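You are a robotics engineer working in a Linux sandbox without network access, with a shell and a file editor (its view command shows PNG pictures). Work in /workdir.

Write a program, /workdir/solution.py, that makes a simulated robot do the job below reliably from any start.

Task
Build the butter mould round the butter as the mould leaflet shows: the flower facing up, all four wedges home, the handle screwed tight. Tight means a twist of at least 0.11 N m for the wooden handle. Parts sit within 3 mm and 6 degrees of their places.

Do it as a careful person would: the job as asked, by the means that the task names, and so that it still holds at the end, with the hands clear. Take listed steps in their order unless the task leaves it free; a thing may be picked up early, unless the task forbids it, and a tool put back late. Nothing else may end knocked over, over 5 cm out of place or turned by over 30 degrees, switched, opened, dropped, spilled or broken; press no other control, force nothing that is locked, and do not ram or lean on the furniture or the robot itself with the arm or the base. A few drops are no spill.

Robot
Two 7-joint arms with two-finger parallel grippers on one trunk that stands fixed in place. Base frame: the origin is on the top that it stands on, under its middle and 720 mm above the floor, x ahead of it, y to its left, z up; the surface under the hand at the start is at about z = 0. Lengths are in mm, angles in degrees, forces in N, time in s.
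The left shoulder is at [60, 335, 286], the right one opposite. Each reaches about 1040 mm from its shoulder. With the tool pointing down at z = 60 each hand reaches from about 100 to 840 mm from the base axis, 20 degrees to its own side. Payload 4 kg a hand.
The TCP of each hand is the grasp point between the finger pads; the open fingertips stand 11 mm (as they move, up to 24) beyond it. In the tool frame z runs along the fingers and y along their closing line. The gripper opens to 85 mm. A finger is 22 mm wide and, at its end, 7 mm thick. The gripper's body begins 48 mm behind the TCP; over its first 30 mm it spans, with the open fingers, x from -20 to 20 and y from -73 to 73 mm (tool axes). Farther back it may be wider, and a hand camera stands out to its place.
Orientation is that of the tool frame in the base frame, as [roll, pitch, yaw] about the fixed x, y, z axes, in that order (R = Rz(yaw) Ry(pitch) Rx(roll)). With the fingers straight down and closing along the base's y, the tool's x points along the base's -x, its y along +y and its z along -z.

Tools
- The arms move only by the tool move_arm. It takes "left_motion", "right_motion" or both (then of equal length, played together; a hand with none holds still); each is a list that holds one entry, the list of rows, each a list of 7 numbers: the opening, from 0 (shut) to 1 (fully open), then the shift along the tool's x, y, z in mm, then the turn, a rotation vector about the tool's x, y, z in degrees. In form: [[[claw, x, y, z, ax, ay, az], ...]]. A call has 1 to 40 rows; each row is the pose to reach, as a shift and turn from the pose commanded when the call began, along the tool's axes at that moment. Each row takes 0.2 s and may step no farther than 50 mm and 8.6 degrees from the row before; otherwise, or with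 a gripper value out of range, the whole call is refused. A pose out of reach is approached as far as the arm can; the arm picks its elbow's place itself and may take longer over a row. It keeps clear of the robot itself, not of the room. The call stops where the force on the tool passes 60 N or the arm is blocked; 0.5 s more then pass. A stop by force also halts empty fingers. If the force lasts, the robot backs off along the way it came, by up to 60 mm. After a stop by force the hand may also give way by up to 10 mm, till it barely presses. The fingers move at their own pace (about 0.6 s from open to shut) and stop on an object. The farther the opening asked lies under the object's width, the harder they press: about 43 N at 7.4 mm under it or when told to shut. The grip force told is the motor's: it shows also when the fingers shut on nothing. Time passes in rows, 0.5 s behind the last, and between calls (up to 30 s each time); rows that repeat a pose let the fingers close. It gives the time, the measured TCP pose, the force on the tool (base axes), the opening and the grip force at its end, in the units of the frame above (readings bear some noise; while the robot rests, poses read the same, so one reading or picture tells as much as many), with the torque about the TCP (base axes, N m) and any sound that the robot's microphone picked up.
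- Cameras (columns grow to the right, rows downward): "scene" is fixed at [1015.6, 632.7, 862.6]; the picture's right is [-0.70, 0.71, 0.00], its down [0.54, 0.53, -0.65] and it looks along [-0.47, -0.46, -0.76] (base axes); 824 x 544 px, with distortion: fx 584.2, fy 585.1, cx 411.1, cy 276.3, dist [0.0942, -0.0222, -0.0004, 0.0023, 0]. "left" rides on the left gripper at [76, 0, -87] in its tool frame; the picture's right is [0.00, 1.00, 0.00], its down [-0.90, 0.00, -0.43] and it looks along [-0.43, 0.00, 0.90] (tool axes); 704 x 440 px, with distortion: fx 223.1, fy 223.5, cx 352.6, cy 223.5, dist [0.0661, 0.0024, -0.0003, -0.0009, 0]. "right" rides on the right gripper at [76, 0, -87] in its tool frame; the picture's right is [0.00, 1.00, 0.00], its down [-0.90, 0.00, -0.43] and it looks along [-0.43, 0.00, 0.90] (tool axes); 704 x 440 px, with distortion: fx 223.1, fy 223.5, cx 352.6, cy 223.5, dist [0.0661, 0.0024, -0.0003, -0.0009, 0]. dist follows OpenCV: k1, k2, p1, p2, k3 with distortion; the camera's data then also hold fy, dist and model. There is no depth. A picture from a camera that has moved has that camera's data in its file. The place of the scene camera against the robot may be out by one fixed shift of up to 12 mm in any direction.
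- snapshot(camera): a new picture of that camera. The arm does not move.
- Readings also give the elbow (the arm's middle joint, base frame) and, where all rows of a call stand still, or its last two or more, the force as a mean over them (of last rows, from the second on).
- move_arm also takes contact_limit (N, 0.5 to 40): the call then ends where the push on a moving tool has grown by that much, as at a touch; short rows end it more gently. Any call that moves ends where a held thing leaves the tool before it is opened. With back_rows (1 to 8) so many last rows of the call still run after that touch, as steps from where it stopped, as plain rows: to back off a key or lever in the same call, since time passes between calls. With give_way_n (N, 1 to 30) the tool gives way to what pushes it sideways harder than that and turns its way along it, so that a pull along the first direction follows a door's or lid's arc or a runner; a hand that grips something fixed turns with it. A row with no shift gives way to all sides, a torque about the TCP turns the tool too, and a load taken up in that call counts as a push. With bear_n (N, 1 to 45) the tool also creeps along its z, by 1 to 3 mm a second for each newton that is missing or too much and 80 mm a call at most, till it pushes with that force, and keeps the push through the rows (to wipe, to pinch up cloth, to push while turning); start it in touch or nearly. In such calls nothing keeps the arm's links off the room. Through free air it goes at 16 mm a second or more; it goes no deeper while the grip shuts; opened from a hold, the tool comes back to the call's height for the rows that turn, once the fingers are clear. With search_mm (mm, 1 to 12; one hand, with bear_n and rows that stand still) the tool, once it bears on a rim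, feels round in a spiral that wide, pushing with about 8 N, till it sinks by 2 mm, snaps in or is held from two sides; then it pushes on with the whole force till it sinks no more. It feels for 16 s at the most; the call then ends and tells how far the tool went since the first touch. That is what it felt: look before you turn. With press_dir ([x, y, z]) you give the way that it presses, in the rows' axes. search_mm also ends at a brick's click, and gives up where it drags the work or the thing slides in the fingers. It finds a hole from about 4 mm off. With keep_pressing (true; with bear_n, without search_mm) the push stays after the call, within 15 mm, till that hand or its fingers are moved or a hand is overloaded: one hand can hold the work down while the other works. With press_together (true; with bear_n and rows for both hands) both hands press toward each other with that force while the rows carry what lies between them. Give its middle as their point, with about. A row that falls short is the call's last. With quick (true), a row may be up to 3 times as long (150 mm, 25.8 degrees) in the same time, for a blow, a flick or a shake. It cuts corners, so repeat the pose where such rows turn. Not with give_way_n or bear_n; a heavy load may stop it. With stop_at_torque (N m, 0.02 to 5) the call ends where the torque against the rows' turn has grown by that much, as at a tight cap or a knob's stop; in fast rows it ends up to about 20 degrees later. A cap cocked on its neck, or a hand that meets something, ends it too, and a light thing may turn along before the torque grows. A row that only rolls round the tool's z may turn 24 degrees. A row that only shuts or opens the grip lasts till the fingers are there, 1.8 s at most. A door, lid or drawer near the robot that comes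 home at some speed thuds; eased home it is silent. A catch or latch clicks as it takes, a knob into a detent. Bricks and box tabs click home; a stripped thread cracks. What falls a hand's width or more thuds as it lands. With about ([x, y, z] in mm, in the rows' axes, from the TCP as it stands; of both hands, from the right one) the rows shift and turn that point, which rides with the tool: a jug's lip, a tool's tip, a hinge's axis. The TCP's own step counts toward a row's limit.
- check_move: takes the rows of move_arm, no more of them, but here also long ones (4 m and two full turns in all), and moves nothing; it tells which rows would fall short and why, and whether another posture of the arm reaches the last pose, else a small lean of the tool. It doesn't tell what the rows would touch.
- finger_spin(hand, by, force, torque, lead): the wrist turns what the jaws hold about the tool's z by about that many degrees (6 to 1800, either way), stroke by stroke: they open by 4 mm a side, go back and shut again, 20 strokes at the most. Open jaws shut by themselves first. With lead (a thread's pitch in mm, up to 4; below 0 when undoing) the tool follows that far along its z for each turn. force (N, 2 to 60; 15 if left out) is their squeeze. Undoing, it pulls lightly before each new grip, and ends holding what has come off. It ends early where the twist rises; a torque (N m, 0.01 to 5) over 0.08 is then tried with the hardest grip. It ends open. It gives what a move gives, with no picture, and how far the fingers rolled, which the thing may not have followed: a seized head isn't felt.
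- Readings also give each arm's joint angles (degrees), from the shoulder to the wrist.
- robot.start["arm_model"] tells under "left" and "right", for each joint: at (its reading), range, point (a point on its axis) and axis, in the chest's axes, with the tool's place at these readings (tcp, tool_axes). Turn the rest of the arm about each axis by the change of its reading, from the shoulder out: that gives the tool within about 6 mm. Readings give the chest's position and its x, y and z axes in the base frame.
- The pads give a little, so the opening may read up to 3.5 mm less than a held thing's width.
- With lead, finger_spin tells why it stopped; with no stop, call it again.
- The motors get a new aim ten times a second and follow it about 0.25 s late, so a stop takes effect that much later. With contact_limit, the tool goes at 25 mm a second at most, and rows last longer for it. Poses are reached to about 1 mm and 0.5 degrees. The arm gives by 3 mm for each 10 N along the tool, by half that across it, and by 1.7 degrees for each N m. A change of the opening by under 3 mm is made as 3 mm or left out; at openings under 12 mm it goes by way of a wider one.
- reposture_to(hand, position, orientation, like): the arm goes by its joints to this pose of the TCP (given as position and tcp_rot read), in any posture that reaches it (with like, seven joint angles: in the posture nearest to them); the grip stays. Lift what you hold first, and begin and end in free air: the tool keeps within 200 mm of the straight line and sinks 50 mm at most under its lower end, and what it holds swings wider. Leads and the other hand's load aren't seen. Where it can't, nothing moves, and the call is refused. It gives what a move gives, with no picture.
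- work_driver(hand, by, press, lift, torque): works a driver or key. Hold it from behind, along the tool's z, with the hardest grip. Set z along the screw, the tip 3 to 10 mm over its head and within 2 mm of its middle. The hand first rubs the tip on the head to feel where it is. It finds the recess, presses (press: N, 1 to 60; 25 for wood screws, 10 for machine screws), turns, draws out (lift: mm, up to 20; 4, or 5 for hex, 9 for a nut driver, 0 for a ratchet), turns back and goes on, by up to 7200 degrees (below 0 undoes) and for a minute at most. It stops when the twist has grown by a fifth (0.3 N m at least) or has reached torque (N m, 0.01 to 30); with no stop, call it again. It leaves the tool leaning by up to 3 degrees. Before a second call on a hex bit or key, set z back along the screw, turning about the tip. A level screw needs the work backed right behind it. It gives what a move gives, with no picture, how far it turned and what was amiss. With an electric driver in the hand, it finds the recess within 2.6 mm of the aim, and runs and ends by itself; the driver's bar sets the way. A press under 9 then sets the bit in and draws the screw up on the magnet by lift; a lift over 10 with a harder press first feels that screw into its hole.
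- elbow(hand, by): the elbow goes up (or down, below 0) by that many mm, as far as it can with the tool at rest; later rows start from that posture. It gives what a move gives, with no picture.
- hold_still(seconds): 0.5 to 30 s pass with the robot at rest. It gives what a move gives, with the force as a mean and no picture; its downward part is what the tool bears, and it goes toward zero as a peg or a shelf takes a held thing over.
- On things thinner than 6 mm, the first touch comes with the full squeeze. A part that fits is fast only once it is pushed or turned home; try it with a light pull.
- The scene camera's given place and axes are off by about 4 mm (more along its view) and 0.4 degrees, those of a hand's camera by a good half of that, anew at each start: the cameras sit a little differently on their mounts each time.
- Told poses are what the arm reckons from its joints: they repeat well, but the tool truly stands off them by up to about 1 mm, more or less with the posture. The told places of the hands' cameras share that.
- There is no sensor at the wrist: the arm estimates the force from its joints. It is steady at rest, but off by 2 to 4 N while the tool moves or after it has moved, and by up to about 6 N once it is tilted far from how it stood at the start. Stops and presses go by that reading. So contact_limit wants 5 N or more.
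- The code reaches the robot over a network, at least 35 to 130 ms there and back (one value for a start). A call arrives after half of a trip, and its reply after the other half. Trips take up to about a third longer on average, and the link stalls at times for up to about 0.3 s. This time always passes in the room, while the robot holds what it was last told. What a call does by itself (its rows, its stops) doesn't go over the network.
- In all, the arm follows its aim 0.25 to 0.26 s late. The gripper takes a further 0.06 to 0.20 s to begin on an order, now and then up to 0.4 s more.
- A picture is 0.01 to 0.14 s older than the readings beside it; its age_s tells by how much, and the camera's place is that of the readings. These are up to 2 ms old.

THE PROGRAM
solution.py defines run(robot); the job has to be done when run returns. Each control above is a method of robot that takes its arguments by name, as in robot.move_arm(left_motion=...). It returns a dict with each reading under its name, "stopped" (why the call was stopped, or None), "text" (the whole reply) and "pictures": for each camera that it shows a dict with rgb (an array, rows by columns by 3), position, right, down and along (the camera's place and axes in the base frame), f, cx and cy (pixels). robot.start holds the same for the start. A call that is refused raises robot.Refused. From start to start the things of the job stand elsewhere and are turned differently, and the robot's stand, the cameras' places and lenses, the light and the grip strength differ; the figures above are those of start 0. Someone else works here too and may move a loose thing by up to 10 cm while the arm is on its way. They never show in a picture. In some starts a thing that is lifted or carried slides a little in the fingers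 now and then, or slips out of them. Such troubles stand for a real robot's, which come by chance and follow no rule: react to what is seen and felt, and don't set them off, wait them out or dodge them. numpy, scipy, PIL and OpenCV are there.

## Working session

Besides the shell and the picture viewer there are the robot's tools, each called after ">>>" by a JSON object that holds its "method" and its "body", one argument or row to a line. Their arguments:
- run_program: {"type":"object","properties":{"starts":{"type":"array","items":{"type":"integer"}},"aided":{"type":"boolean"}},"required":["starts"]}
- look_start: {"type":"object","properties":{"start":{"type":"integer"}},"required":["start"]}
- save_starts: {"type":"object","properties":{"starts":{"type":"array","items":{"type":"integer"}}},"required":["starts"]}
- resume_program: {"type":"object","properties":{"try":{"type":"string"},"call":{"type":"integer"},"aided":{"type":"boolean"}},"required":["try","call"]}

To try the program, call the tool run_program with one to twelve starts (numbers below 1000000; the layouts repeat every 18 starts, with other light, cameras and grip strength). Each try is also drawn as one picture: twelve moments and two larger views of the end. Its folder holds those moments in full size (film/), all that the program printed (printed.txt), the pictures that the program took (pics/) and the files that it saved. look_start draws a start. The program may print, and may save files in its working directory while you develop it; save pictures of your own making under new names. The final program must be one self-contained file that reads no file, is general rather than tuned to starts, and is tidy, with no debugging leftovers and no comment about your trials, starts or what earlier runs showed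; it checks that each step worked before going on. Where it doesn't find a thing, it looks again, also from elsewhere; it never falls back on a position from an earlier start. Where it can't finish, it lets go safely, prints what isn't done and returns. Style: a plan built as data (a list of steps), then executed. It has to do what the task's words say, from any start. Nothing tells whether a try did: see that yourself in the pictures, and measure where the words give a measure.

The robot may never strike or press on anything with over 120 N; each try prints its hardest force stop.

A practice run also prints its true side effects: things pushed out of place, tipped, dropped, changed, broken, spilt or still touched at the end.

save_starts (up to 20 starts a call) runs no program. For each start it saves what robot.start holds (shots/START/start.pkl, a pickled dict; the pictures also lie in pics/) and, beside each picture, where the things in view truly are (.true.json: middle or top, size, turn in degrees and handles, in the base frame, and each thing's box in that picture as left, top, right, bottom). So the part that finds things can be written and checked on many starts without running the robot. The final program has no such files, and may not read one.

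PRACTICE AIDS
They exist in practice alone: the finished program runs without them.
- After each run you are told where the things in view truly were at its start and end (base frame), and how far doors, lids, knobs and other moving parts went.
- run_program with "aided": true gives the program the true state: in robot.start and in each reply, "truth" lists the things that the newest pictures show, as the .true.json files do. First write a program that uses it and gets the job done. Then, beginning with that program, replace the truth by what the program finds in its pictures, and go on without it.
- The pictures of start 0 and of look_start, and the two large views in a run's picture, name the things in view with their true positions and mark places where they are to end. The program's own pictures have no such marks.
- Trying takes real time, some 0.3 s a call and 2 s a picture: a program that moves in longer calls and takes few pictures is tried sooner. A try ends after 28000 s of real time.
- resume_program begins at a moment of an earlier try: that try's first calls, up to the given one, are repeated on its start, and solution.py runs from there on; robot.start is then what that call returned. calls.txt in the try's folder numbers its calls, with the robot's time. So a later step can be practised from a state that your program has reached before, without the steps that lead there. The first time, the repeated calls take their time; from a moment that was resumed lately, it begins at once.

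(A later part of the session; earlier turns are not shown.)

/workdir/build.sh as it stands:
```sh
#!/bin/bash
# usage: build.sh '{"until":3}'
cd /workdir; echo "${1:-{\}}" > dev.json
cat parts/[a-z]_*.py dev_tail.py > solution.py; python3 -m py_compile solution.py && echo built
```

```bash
                found = fit(thing.shape, thing.pose, (0.3, 0.3, 0.1, 0.1, 0.1, 0.3), [view], bench.solids(thing))
                trace("base:host", thing, found, [view], change_between(thing.pose, found.pose))
                if found.quality > 0.55:
                    thing.pose = found.pose

    def seat_of(self, step):
        """Where a part belongs; it shares the play of the ends in their slots, or that of the lid."""
        seat = self.base.pose @ step.seat
        hosts = [thing for thing in self.bench.of_kind(step.host) if thing.seated]
        weights = np.array([1 / norm(host.middle[:2] - seat[:2, 3]).clip(1) ** 4 for host in hosts])
        for host, weight in zip(hosts, weights / weights.sum()):
            seat[:2, 3] += weight * (host.pose - self.base.pose @ host.seated.seat)[:2, 3]
        return seat

    def is_near_seat(self, thing, step, limits=(3, 3, 3)):
        """Whether a part is within limits of its seat, along the seat's axes, and turned by under 6 degrees."""
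        there = inv(self.seat_of(step)) @ thing.pose
        square = thing.kind == "handle" or abs(there[0, 1]) < 0.1
        return (abs(there[:3, 3]) < limits).all() and there[2, 2] > 0.995 and square

    def line_up(self, step, far, near):
        """Brings the held part before its seat, looking from the far place and then from the near one."""
        self.travel(self.seat_of(step) @ far @ inv(self.grip))
        for _ in range(4):
            view = self.hand.look()
            if not self.see_held(view):
                raise Setback(f"the {step.name} does not sit in the fingers as it should", self.held)
            self.see_mould(view, step.host)
            goal = self.seat_of(step) @ near
            if norm(change_between(goal, self.held.pose)) < 2:
                break
            self.bring((goal, 8))
        return self.seat_of(step)

    def confirm(self, thing, step):
        """Looks whether a part sits in its seat, from a second and a third place if one does not tell."""
        seat, views = self.seat_of(step), []
        heading = np.clip(bearing(self.hand.aim[:3, 1]) + 90, -100, 100)
        for shift in ((-45, 35), (-30, -45), (10, 10)):
            height = carry(seat, thing.shape.corners)[:, 2].max() + 40
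            views.append(self.look_from(downward(*seat[:2, 3], height, heading) @ frame(*shift)))
            found = fit(thing.shape, seat, (2, 2, 1.5, 1, 1, 2), views, self.bench.solids(thing))
            trace("confirm", thing, found, views, change_between(seat, found.pose))
            if found.quality > max(thing.habit.sure, 0.55 - 0.05 * len(views)) and self.is_near_seat(Thing(thing.kind, found.pose), step):
                thing.pose, thing.seated = found.pose, step
                return
        raise Setback(f"the {step.name} does not sit in its place", thing)

    # ---- the ways in which parts are fitted

    def sink(self, step):
        """Lowers the held part into its seat, feeling for anything in its way."""
        for nudge in NUDGES:
            seat = self.line_up(step, frame(z=step.entry + 16), frame(z=step.entry + 4)) @ frame(*nudge)
            self.bring((raised(seat, step.entry + 2), 2), (raised(seat, step.entry - 4), CREEP),
                       (raised(seat, min(step.entry - 4, 3)), SLOW), (raised(seat, -1), CREEP), touch=6)
            trace("down", change_between(seat, self.held.pose))
            if self.held.pose[2, 3] - seat[2, 3] < step.play[2] - 1:
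                return
            self.bring((raised(seat, step.entry + 8), SLOW))
        raise Setback(f"the {step.name} does not go into its place")

    def release(self, thing, step):
        if self.held:
            self.let_go()

    def hang_on_tenons(self, step):
        """Stands the held side on the base and slides it onto the tenons, as far as the fingers leave room."""
        out = np.sign(step.seat[0, 3])
        for along, up in NUDGES:
            seat = self.line_up(step, frame(y=out * 52, z=18), frame(y=out * 44, z=4))
            self.bring((seat @ frame(y=out * 44, z=-4), CREEP), touch=5)
            trace("touched", change_between(seat, self.held.pose))
            self.grip = inv(self.hand.pose) @ raised(self.held.pose, seat[2, 3] - self.held.pose[2, 3])
            self.bring(*((seat @ frame(along, out * distance, 0.7 + up), stride)
                         for distance, stride in ((41, CREEP), (33, CREEP), (20, 3))), touch=9)
            trace("slid", change_between(seat, self.held.pose))
            if abs(change_between(seat, self.held.pose)[1]) < 29:
                return self.let_go(7, 32)
            self.bring((seat @ frame(y=out * 46, z=0.7), SLOW))
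        raise Setback(f"the {step.name} does not go onto the tenons")

    def push_home(self, side, step):
        """Takes a side by its top edge and pushes it against the ends."""
        out, seat = np.sign(step.seat[0, 3]), self.seat_of(step)
        side.pose = seat @ frame(y=(inv(seat) @ side.pose)[1, 3])
        self.hand.opening = SIDE_TOP_GRIP.opening
        self.travel(raised(side.pose @ SIDE_TOP_GRIP.tool, 24))
        self.grasp(side, SIDE_TOP_GRIP)
        for push in (6, 9, 12):
            self.bring((seat @ frame(y=-out * 0.7, z=0.4), 2.5), touch=push)
            trace("home", change_between(seat, side.pose))
            if out * change_between(seat, side.pose)[1] < 1:
                break
        self.let_go(7, 30)

    def screw_tight(self, handle, step):
        hand = self.hand
        if not self.held:
            grip, upright = USUAL_GRIPS["handle"][0], frame(*handle.pose[:3, 3])
            hand.opening = grip.opening
            self.travel(raised(upright @ grip.tool, 48))
            self.go((upright @ grip.tool, SLOW), touch=8)
        self.held = None
        for _ in range(4):
            reply = hand.note(hand.robot.finger_spin(hand="left", by=1080, lead=2, torque=TWIST))
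            hand.opening = hand.width
            trace("spun", reply["text"][-300:], list(reply).__str__())
            if "twist" in reply["text"]:
                return self.let_go(6, 45)
        raise Setback("the handle does not get tight", handle)

    # ---- working through the plan

    def open_steps(self):
        return [step for step in self.plan if not any(thing.seated is step for thing in self.bench.things)]

    def perform(self, step):
        loose = [thing for thing in self.bench.of_kind(step.kind) if not thing.seated]
        if not loose or self.base in self.bench.lost:
            self.survey()
            return
        thing = min(loose, key=lambda thing: norm(thing.middle - self.base.middle))
        if not self.is_near_seat(thing, step, step.play):
            self.fetch(thing, step)
            step.begin(self, step)
        step.finish(self, thing, step)
        self.confirm(thing, step)

    def recover(self, setback):
        held = self.held
        self.free_the_hand()
        for thing in dict.fromkeys([setback.thing or held, held]):
            self.look_again((thing.middle if thing else self.hand.pose[:3, 3]), thing)
        if setback.thing is None:
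            self.look_again(self.base.middle)
E
cat > parts/g_plan.py <<'E'


# ---------------------------------------------------------------- the plan

@dataclass(eq=False)
class Step:
    name: str
    kind: str
    seat: np.ndarray                    # in the frame of the base
    entry: float = 0                    # how far above its seat the part first meets others
    begin: object = Worker.sink
    finish: object = Worker.release
    play: tuple = (3, 3, 3)             # how far from its seat the part is once begun
    host: str = "end"                   # the kind of part whose play the seat shares


PLAN = [
    Step("left end", "end", frame(0, 60, 24), 6, host=None),
    Step("right end", "end", frame(0, -60, 24), 6, host=None),
    Step("flower plate", "plate", frame(0, 0, 30, yaw=-90), 65),
    Step("butter", "butter", frame(0, 0, 46, yaw=-90), 49),
    Step("far side", "side", frame(36, 0, 30, yaw=-90), 0, Worker.hang_on_tenons, Worker.push_home, (3, 38, 3)),
    Step("near side", "side", frame(-36, 0, 30, yaw=-90), 0, Worker.hang_on_tenons, Worker.push_home, (3, 38, 3)),
    Step("far left wedge", "wedge", frame(50, 60, 44.5), 30),
    Step("far right wedge", "wedge", frame(50, -60, 44.5), 30),
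    Step("near left wedge", "wedge", frame(-50, 60, 44.5), 30),
    Step("near right wedge", "wedge", frame(-50, -60, 44.5), 30),
    Step("lid", "lid", frame(0, 0, 84, yaw=-90), 11),
    Step("handle", "handle", frame(0, 0, 112), 15, finish=Worker.screw_tight, play=(3, 3, 12), host="lid"),
]
E
```

```text
(no output)
```

```bash
cd /workdir; wc -l parts/*.py dev_tail.py build.sh; cat parts/a_geometry.py
```

```text
  218 parts/a_geometry.py
  292 parts/b_vision.py
  105 parts/c_arm.py
  262 parts/d_bench.py
  139 parts/e_grips.py
  372 parts/f_work.py
   30 parts/g_plan.py
   88 dev_tail.py
    4 build.sh
 1510 total
"""Builds the butter mould round the butter, with the left arm and its hand camera.

Things are found by matching their edges to models of their shapes. Poses are 4 x 4
matrices in the robot's base frame; lengths are in mm, angles in degrees.
"""
import functools
import itertools
from dataclasses import dataclass, field

import cv2
import numpy as np
from numpy.linalg import inv, norm
from scipy.spatial import ConvexHull
from scipy.spatial.transform import Rotation


# ---------------------------------------------------------------- poses

def frame(x=0.0, y=0.0, z=0.0, roll=0.0, pitch=0.0, yaw=0.0):
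    pose = np.eye(4)
    pose[:3, :3] = Rotation.from_euler("xyz", [roll, pitch, yaw], degrees=True).as_matrix()
    pose[:3, 3] = x, y, z
    return pose


def from_change(change):
    """The pose (or poses) for a shift and a rotation vector, given as six numbers."""
    change = np.asarray(change, float)
    pose = np.zeros(change.shape[:-1] + (4, 4))
    pose[..., :3, :3] = Rotation.from_rotvec(change[..., 3:], degrees=True).as_matrix()
    pose[..., :3, 3] = change[..., :3]
    pose[..., 3, 3] = 1
    return pose


def change_between(first, second):
    """The shift and rotation vector that lead from first to second, in first's axes."""
    step = inv(first) @ second
    return np.r_[step[:3, 3], Rotation.from_matrix(step[:3, :3]).as_rotvec(degrees=True)]


def carry(pose, points):
    return points @ pose[:3, :3].T + pose[:3, 3]


def raised(pose, height):
    return frame(z=height) @ pose


def unit(vectors):
    return vectors / np.maximum(norm(vectors, axis=-1, keepdims=True), 1e-9)


def wrapped(angle):
    return (angle + 180) % 360 - 180


def bearing(vector):
    return np.degrees(np.arctan2(vector[1], vector[0]))


def angle_between(first, second):
    return np.degrees(np.arccos(np.clip(unit(first) @ unit(second), -1, 1)))


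UP = np.array([0.0, 0.0, 1.0])
HALF_TURN = frame(yaw=180)


# ---------------------------------------------------------------- shapes

def box(xs, ys, zs):
    return np.array(list(itertools.product(xs, ys, zs)), float)


def both(half):
    return (-half, half)


def ring(radius, z, count=24, x=0.0, y=0.0):
    angles = np.arange(count) * 2 * np.pi / count
    return np.c_[x + radius * np.cos(angles), y + radius * np.sin(angles), np.full(count, z)]


def lathe(*profile):
    return np.vstack([ring(radius, z) for radius, z in profile])


def rounded_box(half_x, half_y, height, radius):
    ball = np.vstack([ring(radius * np.cos(a), radius * np.sin(a), 16)
                      for a in np.radians(np.arange(-90, 91, 22.5))]).round(6)
    corners = np.where(ball > 0, [half_x - radius, half_y - radius, height - radius],
                       [radius - half_x, radius - half_y, radius])
    return np.vstack([(corners + ball) * [i, j, 1] for i in (-1, 1) for j in (-1, 1)])


def rectangle(xs, ys, z):
    return np.array([[xs[0], ys[0], z], [xs[1], ys[0], z], [xs[1], ys[1], z], [xs[0], ys[1], z]], float)


class Shape:
    """Convex pieces with outlines drawn on them, cut into short stretches of edge."""

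    def __init__(self, pieces, marks=(), colour=None, spacing=4.0):
        self.colour = colour
        self.pieces, edges = [], []
        for points in pieces:
            hull = ConvexHull(points)
            self.pieces.append(np.unique(hull.equations.round(5), axis=0))
            for i, j in zip(*np.nonzero(hull.neighbors > np.arange(len(hull.neighbors))[:, None])):
                normals = hull.equations[[i, hull.neighbors[i, j]], :3]
                bend = angle_between(*normals)
                if bend > 0.5:
                    edges.append((*points[np.delete(hull.simplices[i], j)], *normals, bend > 50))
        for outline in marks:
            edges += [(a, b, UP, UP, True) for a, b in zip(outline, np.roll(outline, -1, 0))]
        stretches = []
        for a, b, first, second, sharp in edges:
            count = max(1, round(norm(b - a) / spacing))
            stretches += [(a + (b - a) * (k + 0.5) / count, (b - a) / count, first, second, sharp)
                          for k in range(count) if norm(b - a) > 1.2]
        self.points, self.spans, self.normal_a, self.normal_b, self.sharp = map(np.array, zip(*stretches))
        corners = np.vstack(pieces)
        self.corners = corners[ConvexHull(corners).vertices]
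        self.middle = (corners.min(0) + corners.max(0)) / 2
        self.radius = norm(corners - self.middle, axis=1).max()

    def entry(self, starts, ways, margin=0.0):
        """The share of each way at which it enters the shape (grown by margin); inf if never."""
        nearest = np.full(len(starts), np.inf)
        for planes in self.pieces:
            height = starts @ planes[:, :3].T + planes[:, 3] - margin
            rate = ways @ planes[:, :3].T
            crossing = -height / np.where(abs(rate) < 1e-9, 1e-9, rate)
            enters = np.where(rate <= -1e-9, crossing, 0).max(1).clip(0)
            leaves = np.where(rate > -1e-9, crossing, 1).min(1).clip(max=1)
            nearest = np.where(enters < leaves, np.minimum(nearest, enters), nearest)
        return nearest

    def distance(self, points):
        """About how far each point lies outside the shape."""
        return np.min([(points @ p[:, :3].T + p[:, 3]).max(1) for p in self.pieces], axis=0)

    def outline(self, eye):
        """Indices of the stretches that show as edges from a point in the shape's own frame."""
        ways = eye - self.points
        turning = (ways * self.normal_a).sum(1) * (ways * self.normal_b).sum(1) < 0
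        chosen = np.flatnonzero(self.sharp | turning)
        return chosen[np.isinf(self.entry(self.points[chosen], ways[chosen], -0.2))]


# Colours: redness, yellowness and brightness against the table's, each with its spread.
PALE = ((-0.03, 0.03, 0.25), (0.12, 0.14, 0.45))
RUDDY = ((0.14, 0.13, -0.05), (0.05, 0.16, 0.45))
DARK = ((0.05, -0.20, -0.72), (0.12, 0.20, 0.28))
YELLOW = ((-0.14, 0.16, 0.42), (0.08, 0.14, 0.35))
ANY = ((0.0, 0.0, 0.0), (9.0, 9.0, 9.0))
WHITE = ((-0.16, -0.28, 0.35), (0.08, 0.09, 0.40))


def flower_marks(z):
    petals = [ring(3.9, z, 8, x, y) for x, y, _ in ring(11.4, 0, 8)]
    leaves = [[(19.7, 0), (31, 3.6), (43, 0), (31, -3.6)],
              [(19.7, 0), (30.3, 13.7), (44, 15.6)], [(19.7, 0), (30.3, -13.7), (44, -15.6)]]
    return [ring(4.5, z, 8), *petals,
            *(np.array([(s * x, y, z) for x, y in leaf]) for leaf in leaves for s in (-1, 1))]


def tenon(s):
    return np.vstack([box((s * 27, s * 63), both(8), (26.5, 50.5)), box((s * 67,), both(5.5), (29, 48))])


def window(x, y):
    return rectangle((x - 9.2, x + 9.2), (19.3, 45.7), y)[:, [0, 2, 1]]


# Each shape stands on z = 0 as it does in the mould, and is gripped across its y.
SHAPES = {
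    "base": Shape([box(both(90), both(100), (0, 30))],
                  [rectangle(both(28.8), (y - 8.8, y + 8.8), 30) for y in both(60)], RUDDY),
    "end": Shape([box(both(28), both(8), (0, 71)), tenon(-1), tenon(1)],
                 [rectangle((x - 5.8, x + 5.8), both(4), 50.5) for x in both(50)], PALE),
    "side": Shape([box(both(88), both(8), (0, 65))],
                  [window(x, y) for x in both(60) for y in both(8)], RUDDY),
    "plate": Shape([box(both(50.8), both(26.8), (0, 16))], flower_marks(16), PALE),
    "butter": Shape([rounded_box(49.7, 26, 38, 3)], [], YELLOW),
    "lid": Shape([box(both(50.8), both(26.9), (0, 14.6)), lathe((13, 13), (13, 28.3)),
                  lathe((5, 27), (5, 39.8), (3.1, 42.8))], [ring(3.1, 42.8, 8)], PALE),
    "wedge": Shape([box(both(4.7), both(7.7), (30, 69.7)),
                    np.vstack([box(both(4.8), both(3.4), (6, 31)), box(both(1.5), both(3.2), (0,))])],
                   [], DARK, 3.0),
    "handle": Shape([lathe((13, 0), (13, 16.5)),
                     lathe((13, 15.6), (16.9, 24), (17.9, 33), (17.5, 42), (15, 48.5), (6.5, 52))],
                    [ring(5.2, 0, 10), ring(15, 48.5)], RUDDY),
    "rack": Shape([box(both(125), both(125), (0, 10)), box((93, 117), both(90), (9, 42))], [], ANY, 8.0),
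    "board": Shape([box(both(110), both(125), (0, 10))], [], ANY, 8.0),
    "leaflet": Shape([np.vstack([box((92, 97), both(210), (0,)), box((-49,), both(210), (265,))])], [], WHITE, 12.0),
}


def fingertip(opening):
    """How far the fingertips stand beyond the TCP at this opening."""
    return np.sqrt(57.15 ** 2 - (opening / 2 - 4.9) ** 2) - 32.6


@functools.cache
def gripper_shape(opening):
    """The gripper with its camera and wrist, in the tool frame."""
    half, tip = opening / 2, fingertip(opening)
    finger = [box(both(11), (half, half + 7), (tip - 37.5, tip)),
              np.vstack([box(both(7.5), (half + 3, half + 11), (tip - 4,)),
                         box(both(7.5), (half + 3, half + 16), (tip - 18, tip - 40))]),
              np.vstack([box(both(13), (half, half + 18), (tip - 36,)), box(both(10), (half + 35,), (tip - 44, tip - 56)),
                         box(both(20), (half,), (tip - 52,)), box(both(20), (6,), (-75,)),
                         box(both(14), (68,), (-62, -78))])]
    body = [lathe((22, -48), (38, -72), (38, -110)), lathe((48, -110), (48, -330)),
            box((40, 104), both(26), (-125, -96)), box((0, 90), both(48), (-200, -140))]
    return Shape([piece * [1, s, 1] for piece in finger for s in (-1, 1)] + body, spacing=7.0)
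```

```bash
cd /workdir; cat parts/b_vision.py
```

```text
# ---------------------------------------------------------------- pictures

def edge_field(image, blur):
    """Each pixel's edge direction as cos and sin of its double angle, faint edges counting less."""
    smooth = cv2.GaussianBlur(np.log(image + 25), (0, 0), 0.7)
    gx, gy = (cv2.Sobel(smooth, -1, i, 1 - i, scale=1 / 8) for i in (1, 0))
    xx, yy, xy = (cv2.GaussianBlur((a * b).sum(2), (0, 0), blur) for a, b in ((gx, gx), (gy, gy), (gx, gy)))
    return np.dstack([xx - yy, 2 * xy]) / (xx + yy + 0.04 ** 2)[..., None]


def hues(rgb):
    """Redness, yellowness and brightness, the first two made fairly proof against shade."""
    red, green, blue = np.moveaxis(np.log(rgb + 1), -1, 0)
    return np.stack([red - green + 0.15 * green, green - blue + 0.15 * green, green], -1)


def told_camera(picture):
    pose = frame(*picture["position"])
    axes = np.array([picture[name] for name in ("right", "down", "along")]).T
    pose[:3, :3] = Rotation.from_matrix(axes).as_matrix()
    return pose


class View:
    """A picture of the hand camera, with the places of camera and tool."""

    def __init__(self, picture, tool, camera, gripper):
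        self.picture, self.tool, self.camera, self.gripper = picture, tool, camera, gripper
        self.image = cv2.GaussianBlur(picture["rgb"].astype(np.float32), (0, 0), 0.6)
        self.field = edge_field(self.image, 1.3)
        self.free = self.free_of_gripper()

    def free_of_gripper(self):
        rows, columns = self.image.shape[:2]
        p = self.picture
        grid = np.dstack(np.meshgrid(np.arange(1.5, columns, 4), np.arange(1.5, rows, 4)))
        lens = np.array([[p["f"], 0, p["cx"]], [0, p["fy"], p["cy"]], [0, 0, 1]])
        flat = cv2.undistortPoints(grid.reshape(-1, 1, 2), lens, np.array(p["dist"], float)).reshape(-1, 2)
        eye = inv(self.tool) @ self.camera
        ways = np.c_[flat, np.ones(len(flat))] @ eye[:3, :3].T * 200
        free = np.isinf(self.gripper.entry(eye[:3, 3] + ways * 0.1, ways, 2.5)).reshape(grid.shape[:2])
        return cv2.resize(free.astype(np.float32), (columns, rows))

    def pixels(self, points):
        """Where points show; those far outside the picture get a place outside it."""
        p = self.picture
        local = (points - self.camera[:3, 3]) @ self.camera[:3, :3]
        x, y = np.moveaxis(local[..., :2] / np.maximum(local[..., 2:], 1e-3), -1, 0).clip(-2.5, 2.5)
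        k1, k2, p1, p2, k3 = p["dist"]
        r = np.minimum(x * x + y * y, 4)
        scale = 1 + r * (k1 + r * (k2 + r * k3))
        return np.stack([p["f"] * (x * scale + 2 * p1 * x * y + p2 * (r + 2 * x * x)) + p["cx"],
                         p["fy"] * (y * scale + 2 * p2 * x * y + p1 * (r + 2 * y * y)) + p["cy"]], -1)

    def read(self, layer, pixels, mode=cv2.INTER_LINEAR):
        grid = pixels.reshape(len(pixels), -1, 2).astype(np.float32)
        return cv2.remap(layer, grid, None, mode).reshape(pixels.shape[:-1] + layer.shape[2:])

    def visible(self, shape, pose, others):
        """The stretches of a shape's edges that this picture can show."""
        eye = self.camera[:3, 3]
        chosen = shape.outline(carry(inv(pose), eye))
        points = carry(pose, shape.points[chosen])
        pixels = self.pixels(points)
        inside = ((pixels > 8) & (pixels < np.array(self.image.shape[1::-1]) - 8)).all(1)
        chosen, points = chosen[inside], points[inside]
        for other, place, margin in [(self.gripper, self.tool, 0.6), *((*o, -0.3) for o in others)]:
            local = carry(inv(place), points)
            clear = np.isinf(other.entry(local, (carry(inv(place), eye) - local) * 0.85, margin))
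            chosen, points = chosen[clear], points[clear]
        return chosen

    def strips(self, shape, pose, chosen):
        """The middles, lengthwise vectors and normals of these stretches in the picture."""
        middle, half = shape.points[chosen], shape.spans[chosen] * 0.4
        start, end = (self.pixels(carry(pose, middle + s * half)) for s in (-1, 1))
        return (start + end) / 2, end - start, unit((end - start)[:, ::-1] * [-1, 1])

    def match(self, shape, pose, others, reach):
        """For each visible stretch: its point, its normal, and the offset and strength of the edge near it."""
        chosen = self.visible(shape, pose, others)
        middle, along, normal = self.strips(shape, pose, chosen)
        apart = middle[:, None] - middle
        across, beside = abs((apart * normal).sum(2)), abs((apart * unit(along)).sum(2))
        twins = (abs(normal @ normal.T) > 0.95) & (across > 0.4) & (across < 2) & (beside < norm(along, axis=1) * 0.7)
        keep = (norm(along, axis=1) > 1) & ~twins.any(0)
        if not keep.any():
            return np.zeros((0, 3)), np.zeros((0, 2)), np.zeros(0), np.zeros(0)
        chosen, middle, along, normal = chosen[keep], middle[keep], along[keep], normal[keep]
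        offsets = np.arange(-reach - 1, reach + 1.01, 0.25)
        grid = (middle[:, None, None] + along[:, None, None] * np.linspace(-0.5, 0.5, 5)[:, None, None]
                + normal[:, None, None] * offsets[:, None])
        profile = self.read(self.image, grid, cv2.INTER_CUBIC).mean(1)
        slope, offsets = norm(profile[:, 4:] - profile[:, :-4], axis=2), offsets[2:-2]
        peaks = (slope[:, 1:-1] >= slope[:, 2:]) & (slope[:, 1:-1] > slope[:, :-2])
        merit = peaks * np.sqrt(slope[:, 1:-1]) * np.exp(-0.5 * (offsets[1:-1] / reach) ** 2)
        rows, best = np.arange(len(chosen)), merit.argmax(1) + 1
        before, peak, after = (slope[rows, best + k] for k in (-1, 0, 1))
        offset = offsets[best] + (0.125 * (before - after) / np.minimum(before - 2 * peak + after, -1e-6)).clip(-0.25, 0.25)
        contrast = peak / (profile[rows, best + 2].mean(1) + 25)
        strength = np.clip((contrast - 0.02) / 0.08, 0, 1) * peaks.any(1)
        return shape.points[chosen], normal, offset, strength

    def leverage(self, points, normals, pose):
        """How far the points move along their normals in the picture as a pose shifts and turns."""
        rate = np.stack([((self.pixels(points + 0.05 * axis) - self.pixels(points - 0.05 * axis)) * normals).sum(1)
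                         for axis in pose[:3, :3].T], 1) / 0.1
        return np.c_[rate, np.radians(np.cross(carry(inv(pose), points), rate))]


# ---------------------------------------------------------------- fitting a shape to pictures

@dataclass
class Fit:
    """A pose, and the share of the shape's edges that were met: in all views, and in the last one."""
    pose: np.ndarray
    quality: float
    latest: float
    count: int


def robust_step(leverage, offset, strength, reach, gone, spread):
    """The change that best explains the offsets, given what has changed already and what may."""
    change = np.zeros(len(spread))
    for _ in range(4):
        weight = strength / (1 + ((offset - leverage @ change) / max(0.4, reach / 4)) ** 2) / 0.6 ** 2
        change = np.linalg.solve(leverage.T @ (leverage * weight[:, None]) + np.diag(spread ** -2.0),
                                 leverage.T @ (weight * offset) - gone / spread ** 2)
    return change


def upright_pivot(shape, pose):
    """Upright axes through the shape's middle."""
    lying = abs(pose[2, 0]) < 0.7
    return frame(*carry(pose, shape.middle), yaw=bearing(pose[:, 0] if lying else pose[:, 2]))


def sweep(shape, pose, pivot, limits, views, others):
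    """The merit and pivot that lay the shape's edges best on the pictures', within limits of shift and turn."""
    steps = [1.5] * 3 + [min(3.0, np.degrees(2 / shape.radius))] * 3
    axes = [np.linspace(-limit, limit, 2 * min(int(np.ceil(limit / step)), 10) + 1) for limit, step in zip(limits, steps)]
    changes = np.array(list(itertools.product(*axes)))
    pivots = pivot @ from_change(changes)
    poses, merit, count = pivots @ inv(pivot) @ pose, np.zeros(len(changes)), 10
    for view in views:
        chosen = view.visible(shape, pose, others)
        chosen = chosen[::len(chosen) // 90 + 1]
        if len(chosen):
            x, y = view.strips(shape, pose, chosen)[2].T
            points = shape.points[chosen] @ poses[:, :3, :3].transpose(0, 2, 1) + poses[:, None, :3, 3]
            found = view.read(view.field, view.pixels(points))
            merit += found[..., 0] @ (x * x - y * y) + found[..., 1] @ (2 * x * y)
            count += len(chosen)
    merit = merit / count - 0.02 * ((changes / np.maximum(limits, 1e-6)) ** 2).sum(1)
    return merit.max(), pivots[merit.argmax()]


def fit(shape, pose, spread, views, others=(), pivot=None, scan=None):
    """Refines a pose.

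    spread is how far it may be off, along and about the pivot's axes (upright, through the
    shape's middle, if none is given); scan holds the limits of a coarse search made first.
    """
    start = upright_pivot(shape, pose) if pivot is None else pivot
    place, spread = inv(start) @ pose, np.array(spread, float)
    pivot = start if scan is None else sweep(shape, pose, start, scan, views, others)[1]
    for reach in (3.5, 2.5, 1.8, 1.5, 1.5):
        found = []
        for view in views:
            points, normals, offset, strength = view.match(shape, pivot @ place, others, reach)
            found.append((view.leverage(carry(pivot @ place, points), normals, pivot), offset, strength))
        leverage, offset, strength = map(np.concatenate, zip(*found))
        change = robust_step(leverage, offset, strength, reach, change_between(start, pivot), spread)
        pivot = pivot @ from_change(change)
    hits = strength * np.exp(-0.5 * ((offset - leverage @ change) / 0.7) ** 2)
    latest = hits[len(hits) - len(found[-1][1]):]
    return Fit(pivot @ place, hits.sum() / (len(hits) + 5), latest.sum() / (len(latest) + 5), len(hits))


def calibrate(pose, views):
    """Fits the base and the camera's seat on the hand together; returns the fit and the seat's error."""
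    shape, start = SHAPES["base"], pose
    spread, error = np.array([9, 9, 0.001, 0.02, 0.02, 3, 2.5, 2.5, 4, 0.3, 0.3, 0.3]), np.eye(4)
    for reach in (7, 5, 3, 2, 1.5, 1.5, 1.5):
        found = []
        for view in views:
            view.camera = told_camera(view.picture) @ error
            points, normals, offset, strength = view.match(shape, pose, (), reach)
            points = carry(pose, points)
            found.append((np.c_[view.leverage(points, normals, pose), -view.leverage(points, normals, view.camera)],
                          offset, strength))
        leverage, offset, strength = map(np.concatenate, zip(*found))
        gone = np.r_[change_between(start, pose), change_between(np.eye(4), error)]
        change = robust_step(leverage, offset, strength, reach, gone, spread)
        pose, error = pose @ from_change(change[:6]), error @ from_change(change[6:])
    return fit(shape, pose, spread[:6], views), error


# ---------------------------------------------------------------- searching the table

def resting(shape, roll=0.0, pitch=0.0, yaw=0.0, lean=np.eye(4)):
    """The shape turned this way, with its middle over the origin and its lowest point at z = 0."""
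    pose = lean @ frame(roll=roll, pitch=pitch, yaw=yaw) @ frame(*-shape.middle)
    return raised(pose, -carry(pose, shape.corners)[:, 2].min())


def top_points(shape, pose):
    """Points of a shape's upper surface, and points just outside it as seen from above."""
    corners = carry(pose, shape.corners)
    low, high = corners.min(0), corners.max(0)
    step = max(2.0, np.sqrt(np.prod((high - low)[:2]) / 60))
    grid = np.dstack(np.meshgrid(*(np.arange(a - 3 * step, b + 3 * step, step) for a, b in zip(low[:2], high[:2]))))
    starts = np.c_[grid.reshape(-1, 2), np.full(grid.size // 2, high[2] + 1)]
    depth = high[2] - low[2] + 2
    local, ways = carry(inv(pose), starts), np.tile(-pose[2, :3] * depth, (len(starts), 1))
    share = shape.entry(local, ways)
    inner = np.isfinite(shape.entry(local, ways, -1.5))
    outer = np.isinf(shape.entry(local, ways, 3)) & np.isfinite(shape.entry(local, ways, 3 + step))
    top = starts[inner] - UP * depth * share[inner, None]
    return top, np.c_[starts[outer, :2], np.full(outer.sum(), top[:, 2].mean())]


def likeness(colours, colour):
    return np.exp(-0.5 * (((colours - colour[0]) / colour[1]) ** 2).sum(-1)).astype(np.float32)


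class Map:
    """Pictures laid onto level planes over a stretch of the table, to search them for one shape."""

    def __init__(self, shape, views, area, table_colour):
        self.shape, self.views, self.table_colour = shape, views, table_colour
        self.cell = 1.5 if shape.radius < 45 else 2.0 if shape.radius < 120 else 3.0
        self.border = int((1.4 * shape.radius + 12) / self.cell)
        self.xs, self.ys = (np.arange(low, high, self.cell) for low, high in area)
        wide = [np.arange(-self.border, len(a) + self.border) * self.cell + a[0] for a in (self.xs, self.ys)]
        self.grid, self.levels = np.dstack(np.meshgrid(*wide)), {}

    def level(self, z):
        """Edge directions (two layers) and likeness to the shape's colour on the plane at height z."""
        z = 5 * round(z / 5)
        if z not in self.levels:
            points = np.dstack([self.grid, np.full(self.grid.shape[:2], z)])
            total, weights = 0, 0.15
            for view in self.views:
                pixels, ways = view.pixels(points), view.camera[:3, 3] - points
                weight = cv2.erode(view.read(view.free, pixels), np.ones((5, 5)))
                weight *= (unit(ways)[..., 2].clip(0) ** 5).astype(np.float32)
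                flat = view.read(view.image, pixels)
                colour = likeness(hues(flat) - self.table_colour, self.shape.colour)
                total = total + np.dstack([edge_field(flat, 0.9), colour]) * weight[..., None]
                weights = weights + weight
            layers = total / weights[..., None]
            layers[..., :2] -= cv2.GaussianBlur(layers[..., :2], (0, 0), 5)
            self.levels[z] = cv2.split(layers)
        return self.levels[z]

    def candidates(self, pose, yaws, count):
        """The likeliest (merit, pose) of the shape resting as in pose, at any place and these yaws."""
        shape = self.shape
        chosen = shape.outline(carry(inv(pose), UP * 5000))
        spans = unit(shape.spans[chosen] @ pose[:3, :3].T)
        level = np.flatnonzero(abs(spans[:, 2]) < 0.65)
        level = level[np.linspace(0, len(level) - 1, min(len(level), 70)).astype(int)]
        edges, headings = carry(pose, shape.points[chosen[level]]), bearing(spans[level].T)
        inner, outer = top_points(shape, pose)
        best, best_yaw = np.full((len(self.ys), len(self.xs)), -9, np.float32), np.zeros((len(self.ys), len(self.xs)))
        for yaw in yaws:
            merit, double = np.zeros_like(best), np.radians(2 * (headings + yaw))
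            for points, layer, weights in ((edges, 0, -np.cos(double)), (edges, 1, -np.sin(double)),
                                           (inner, 2, np.full(len(inner), 0.35)), (outer, 2, np.full(len(outer), -0.25))):
                cells = np.round(carry(frame(yaw=yaw), points)[:, :2] / self.cell).astype(int) + self.border
                for (i, j), z, weight in zip(cells, points[:, 2], weights / len(points)):
                    part = self.level(z)[layer][j:j + len(self.ys), i:i + len(self.xs)]
                    cv2.scaleAdd(part, weight, merit, merit)
            best_yaw[merit > best] = yaw
            best = np.maximum(best, merit)
        rows, columns = np.nonzero(best == cv2.dilate(best, np.ones((7, 7))))
        return [(best[j, i], frame(self.xs[i], self.ys[j], yaw=best_yaw[j, i]) @ pose)
                for j, i in sorted(zip(rows, columns), key=lambda cell: -best[cell])[:count]]


def colour_match(shape, pose, views, table_colour):
    """How much the top of a shape at this pose has the colour that it should have."""
    points, total, count = top_points(shape, pose)[0], 0, 1e-3
    for view in views:
        pixels = view.pixels(points)
        weight = view.read(view.free, pixels) * unit(view.camera[:3, 3] - points)[:, 2].clip(0) ** 4
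        total += weight @ likeness(hues(view.read(view.image, pixels)) - table_colour, shape.colour)
        count += weight.sum()
    return total / count
```

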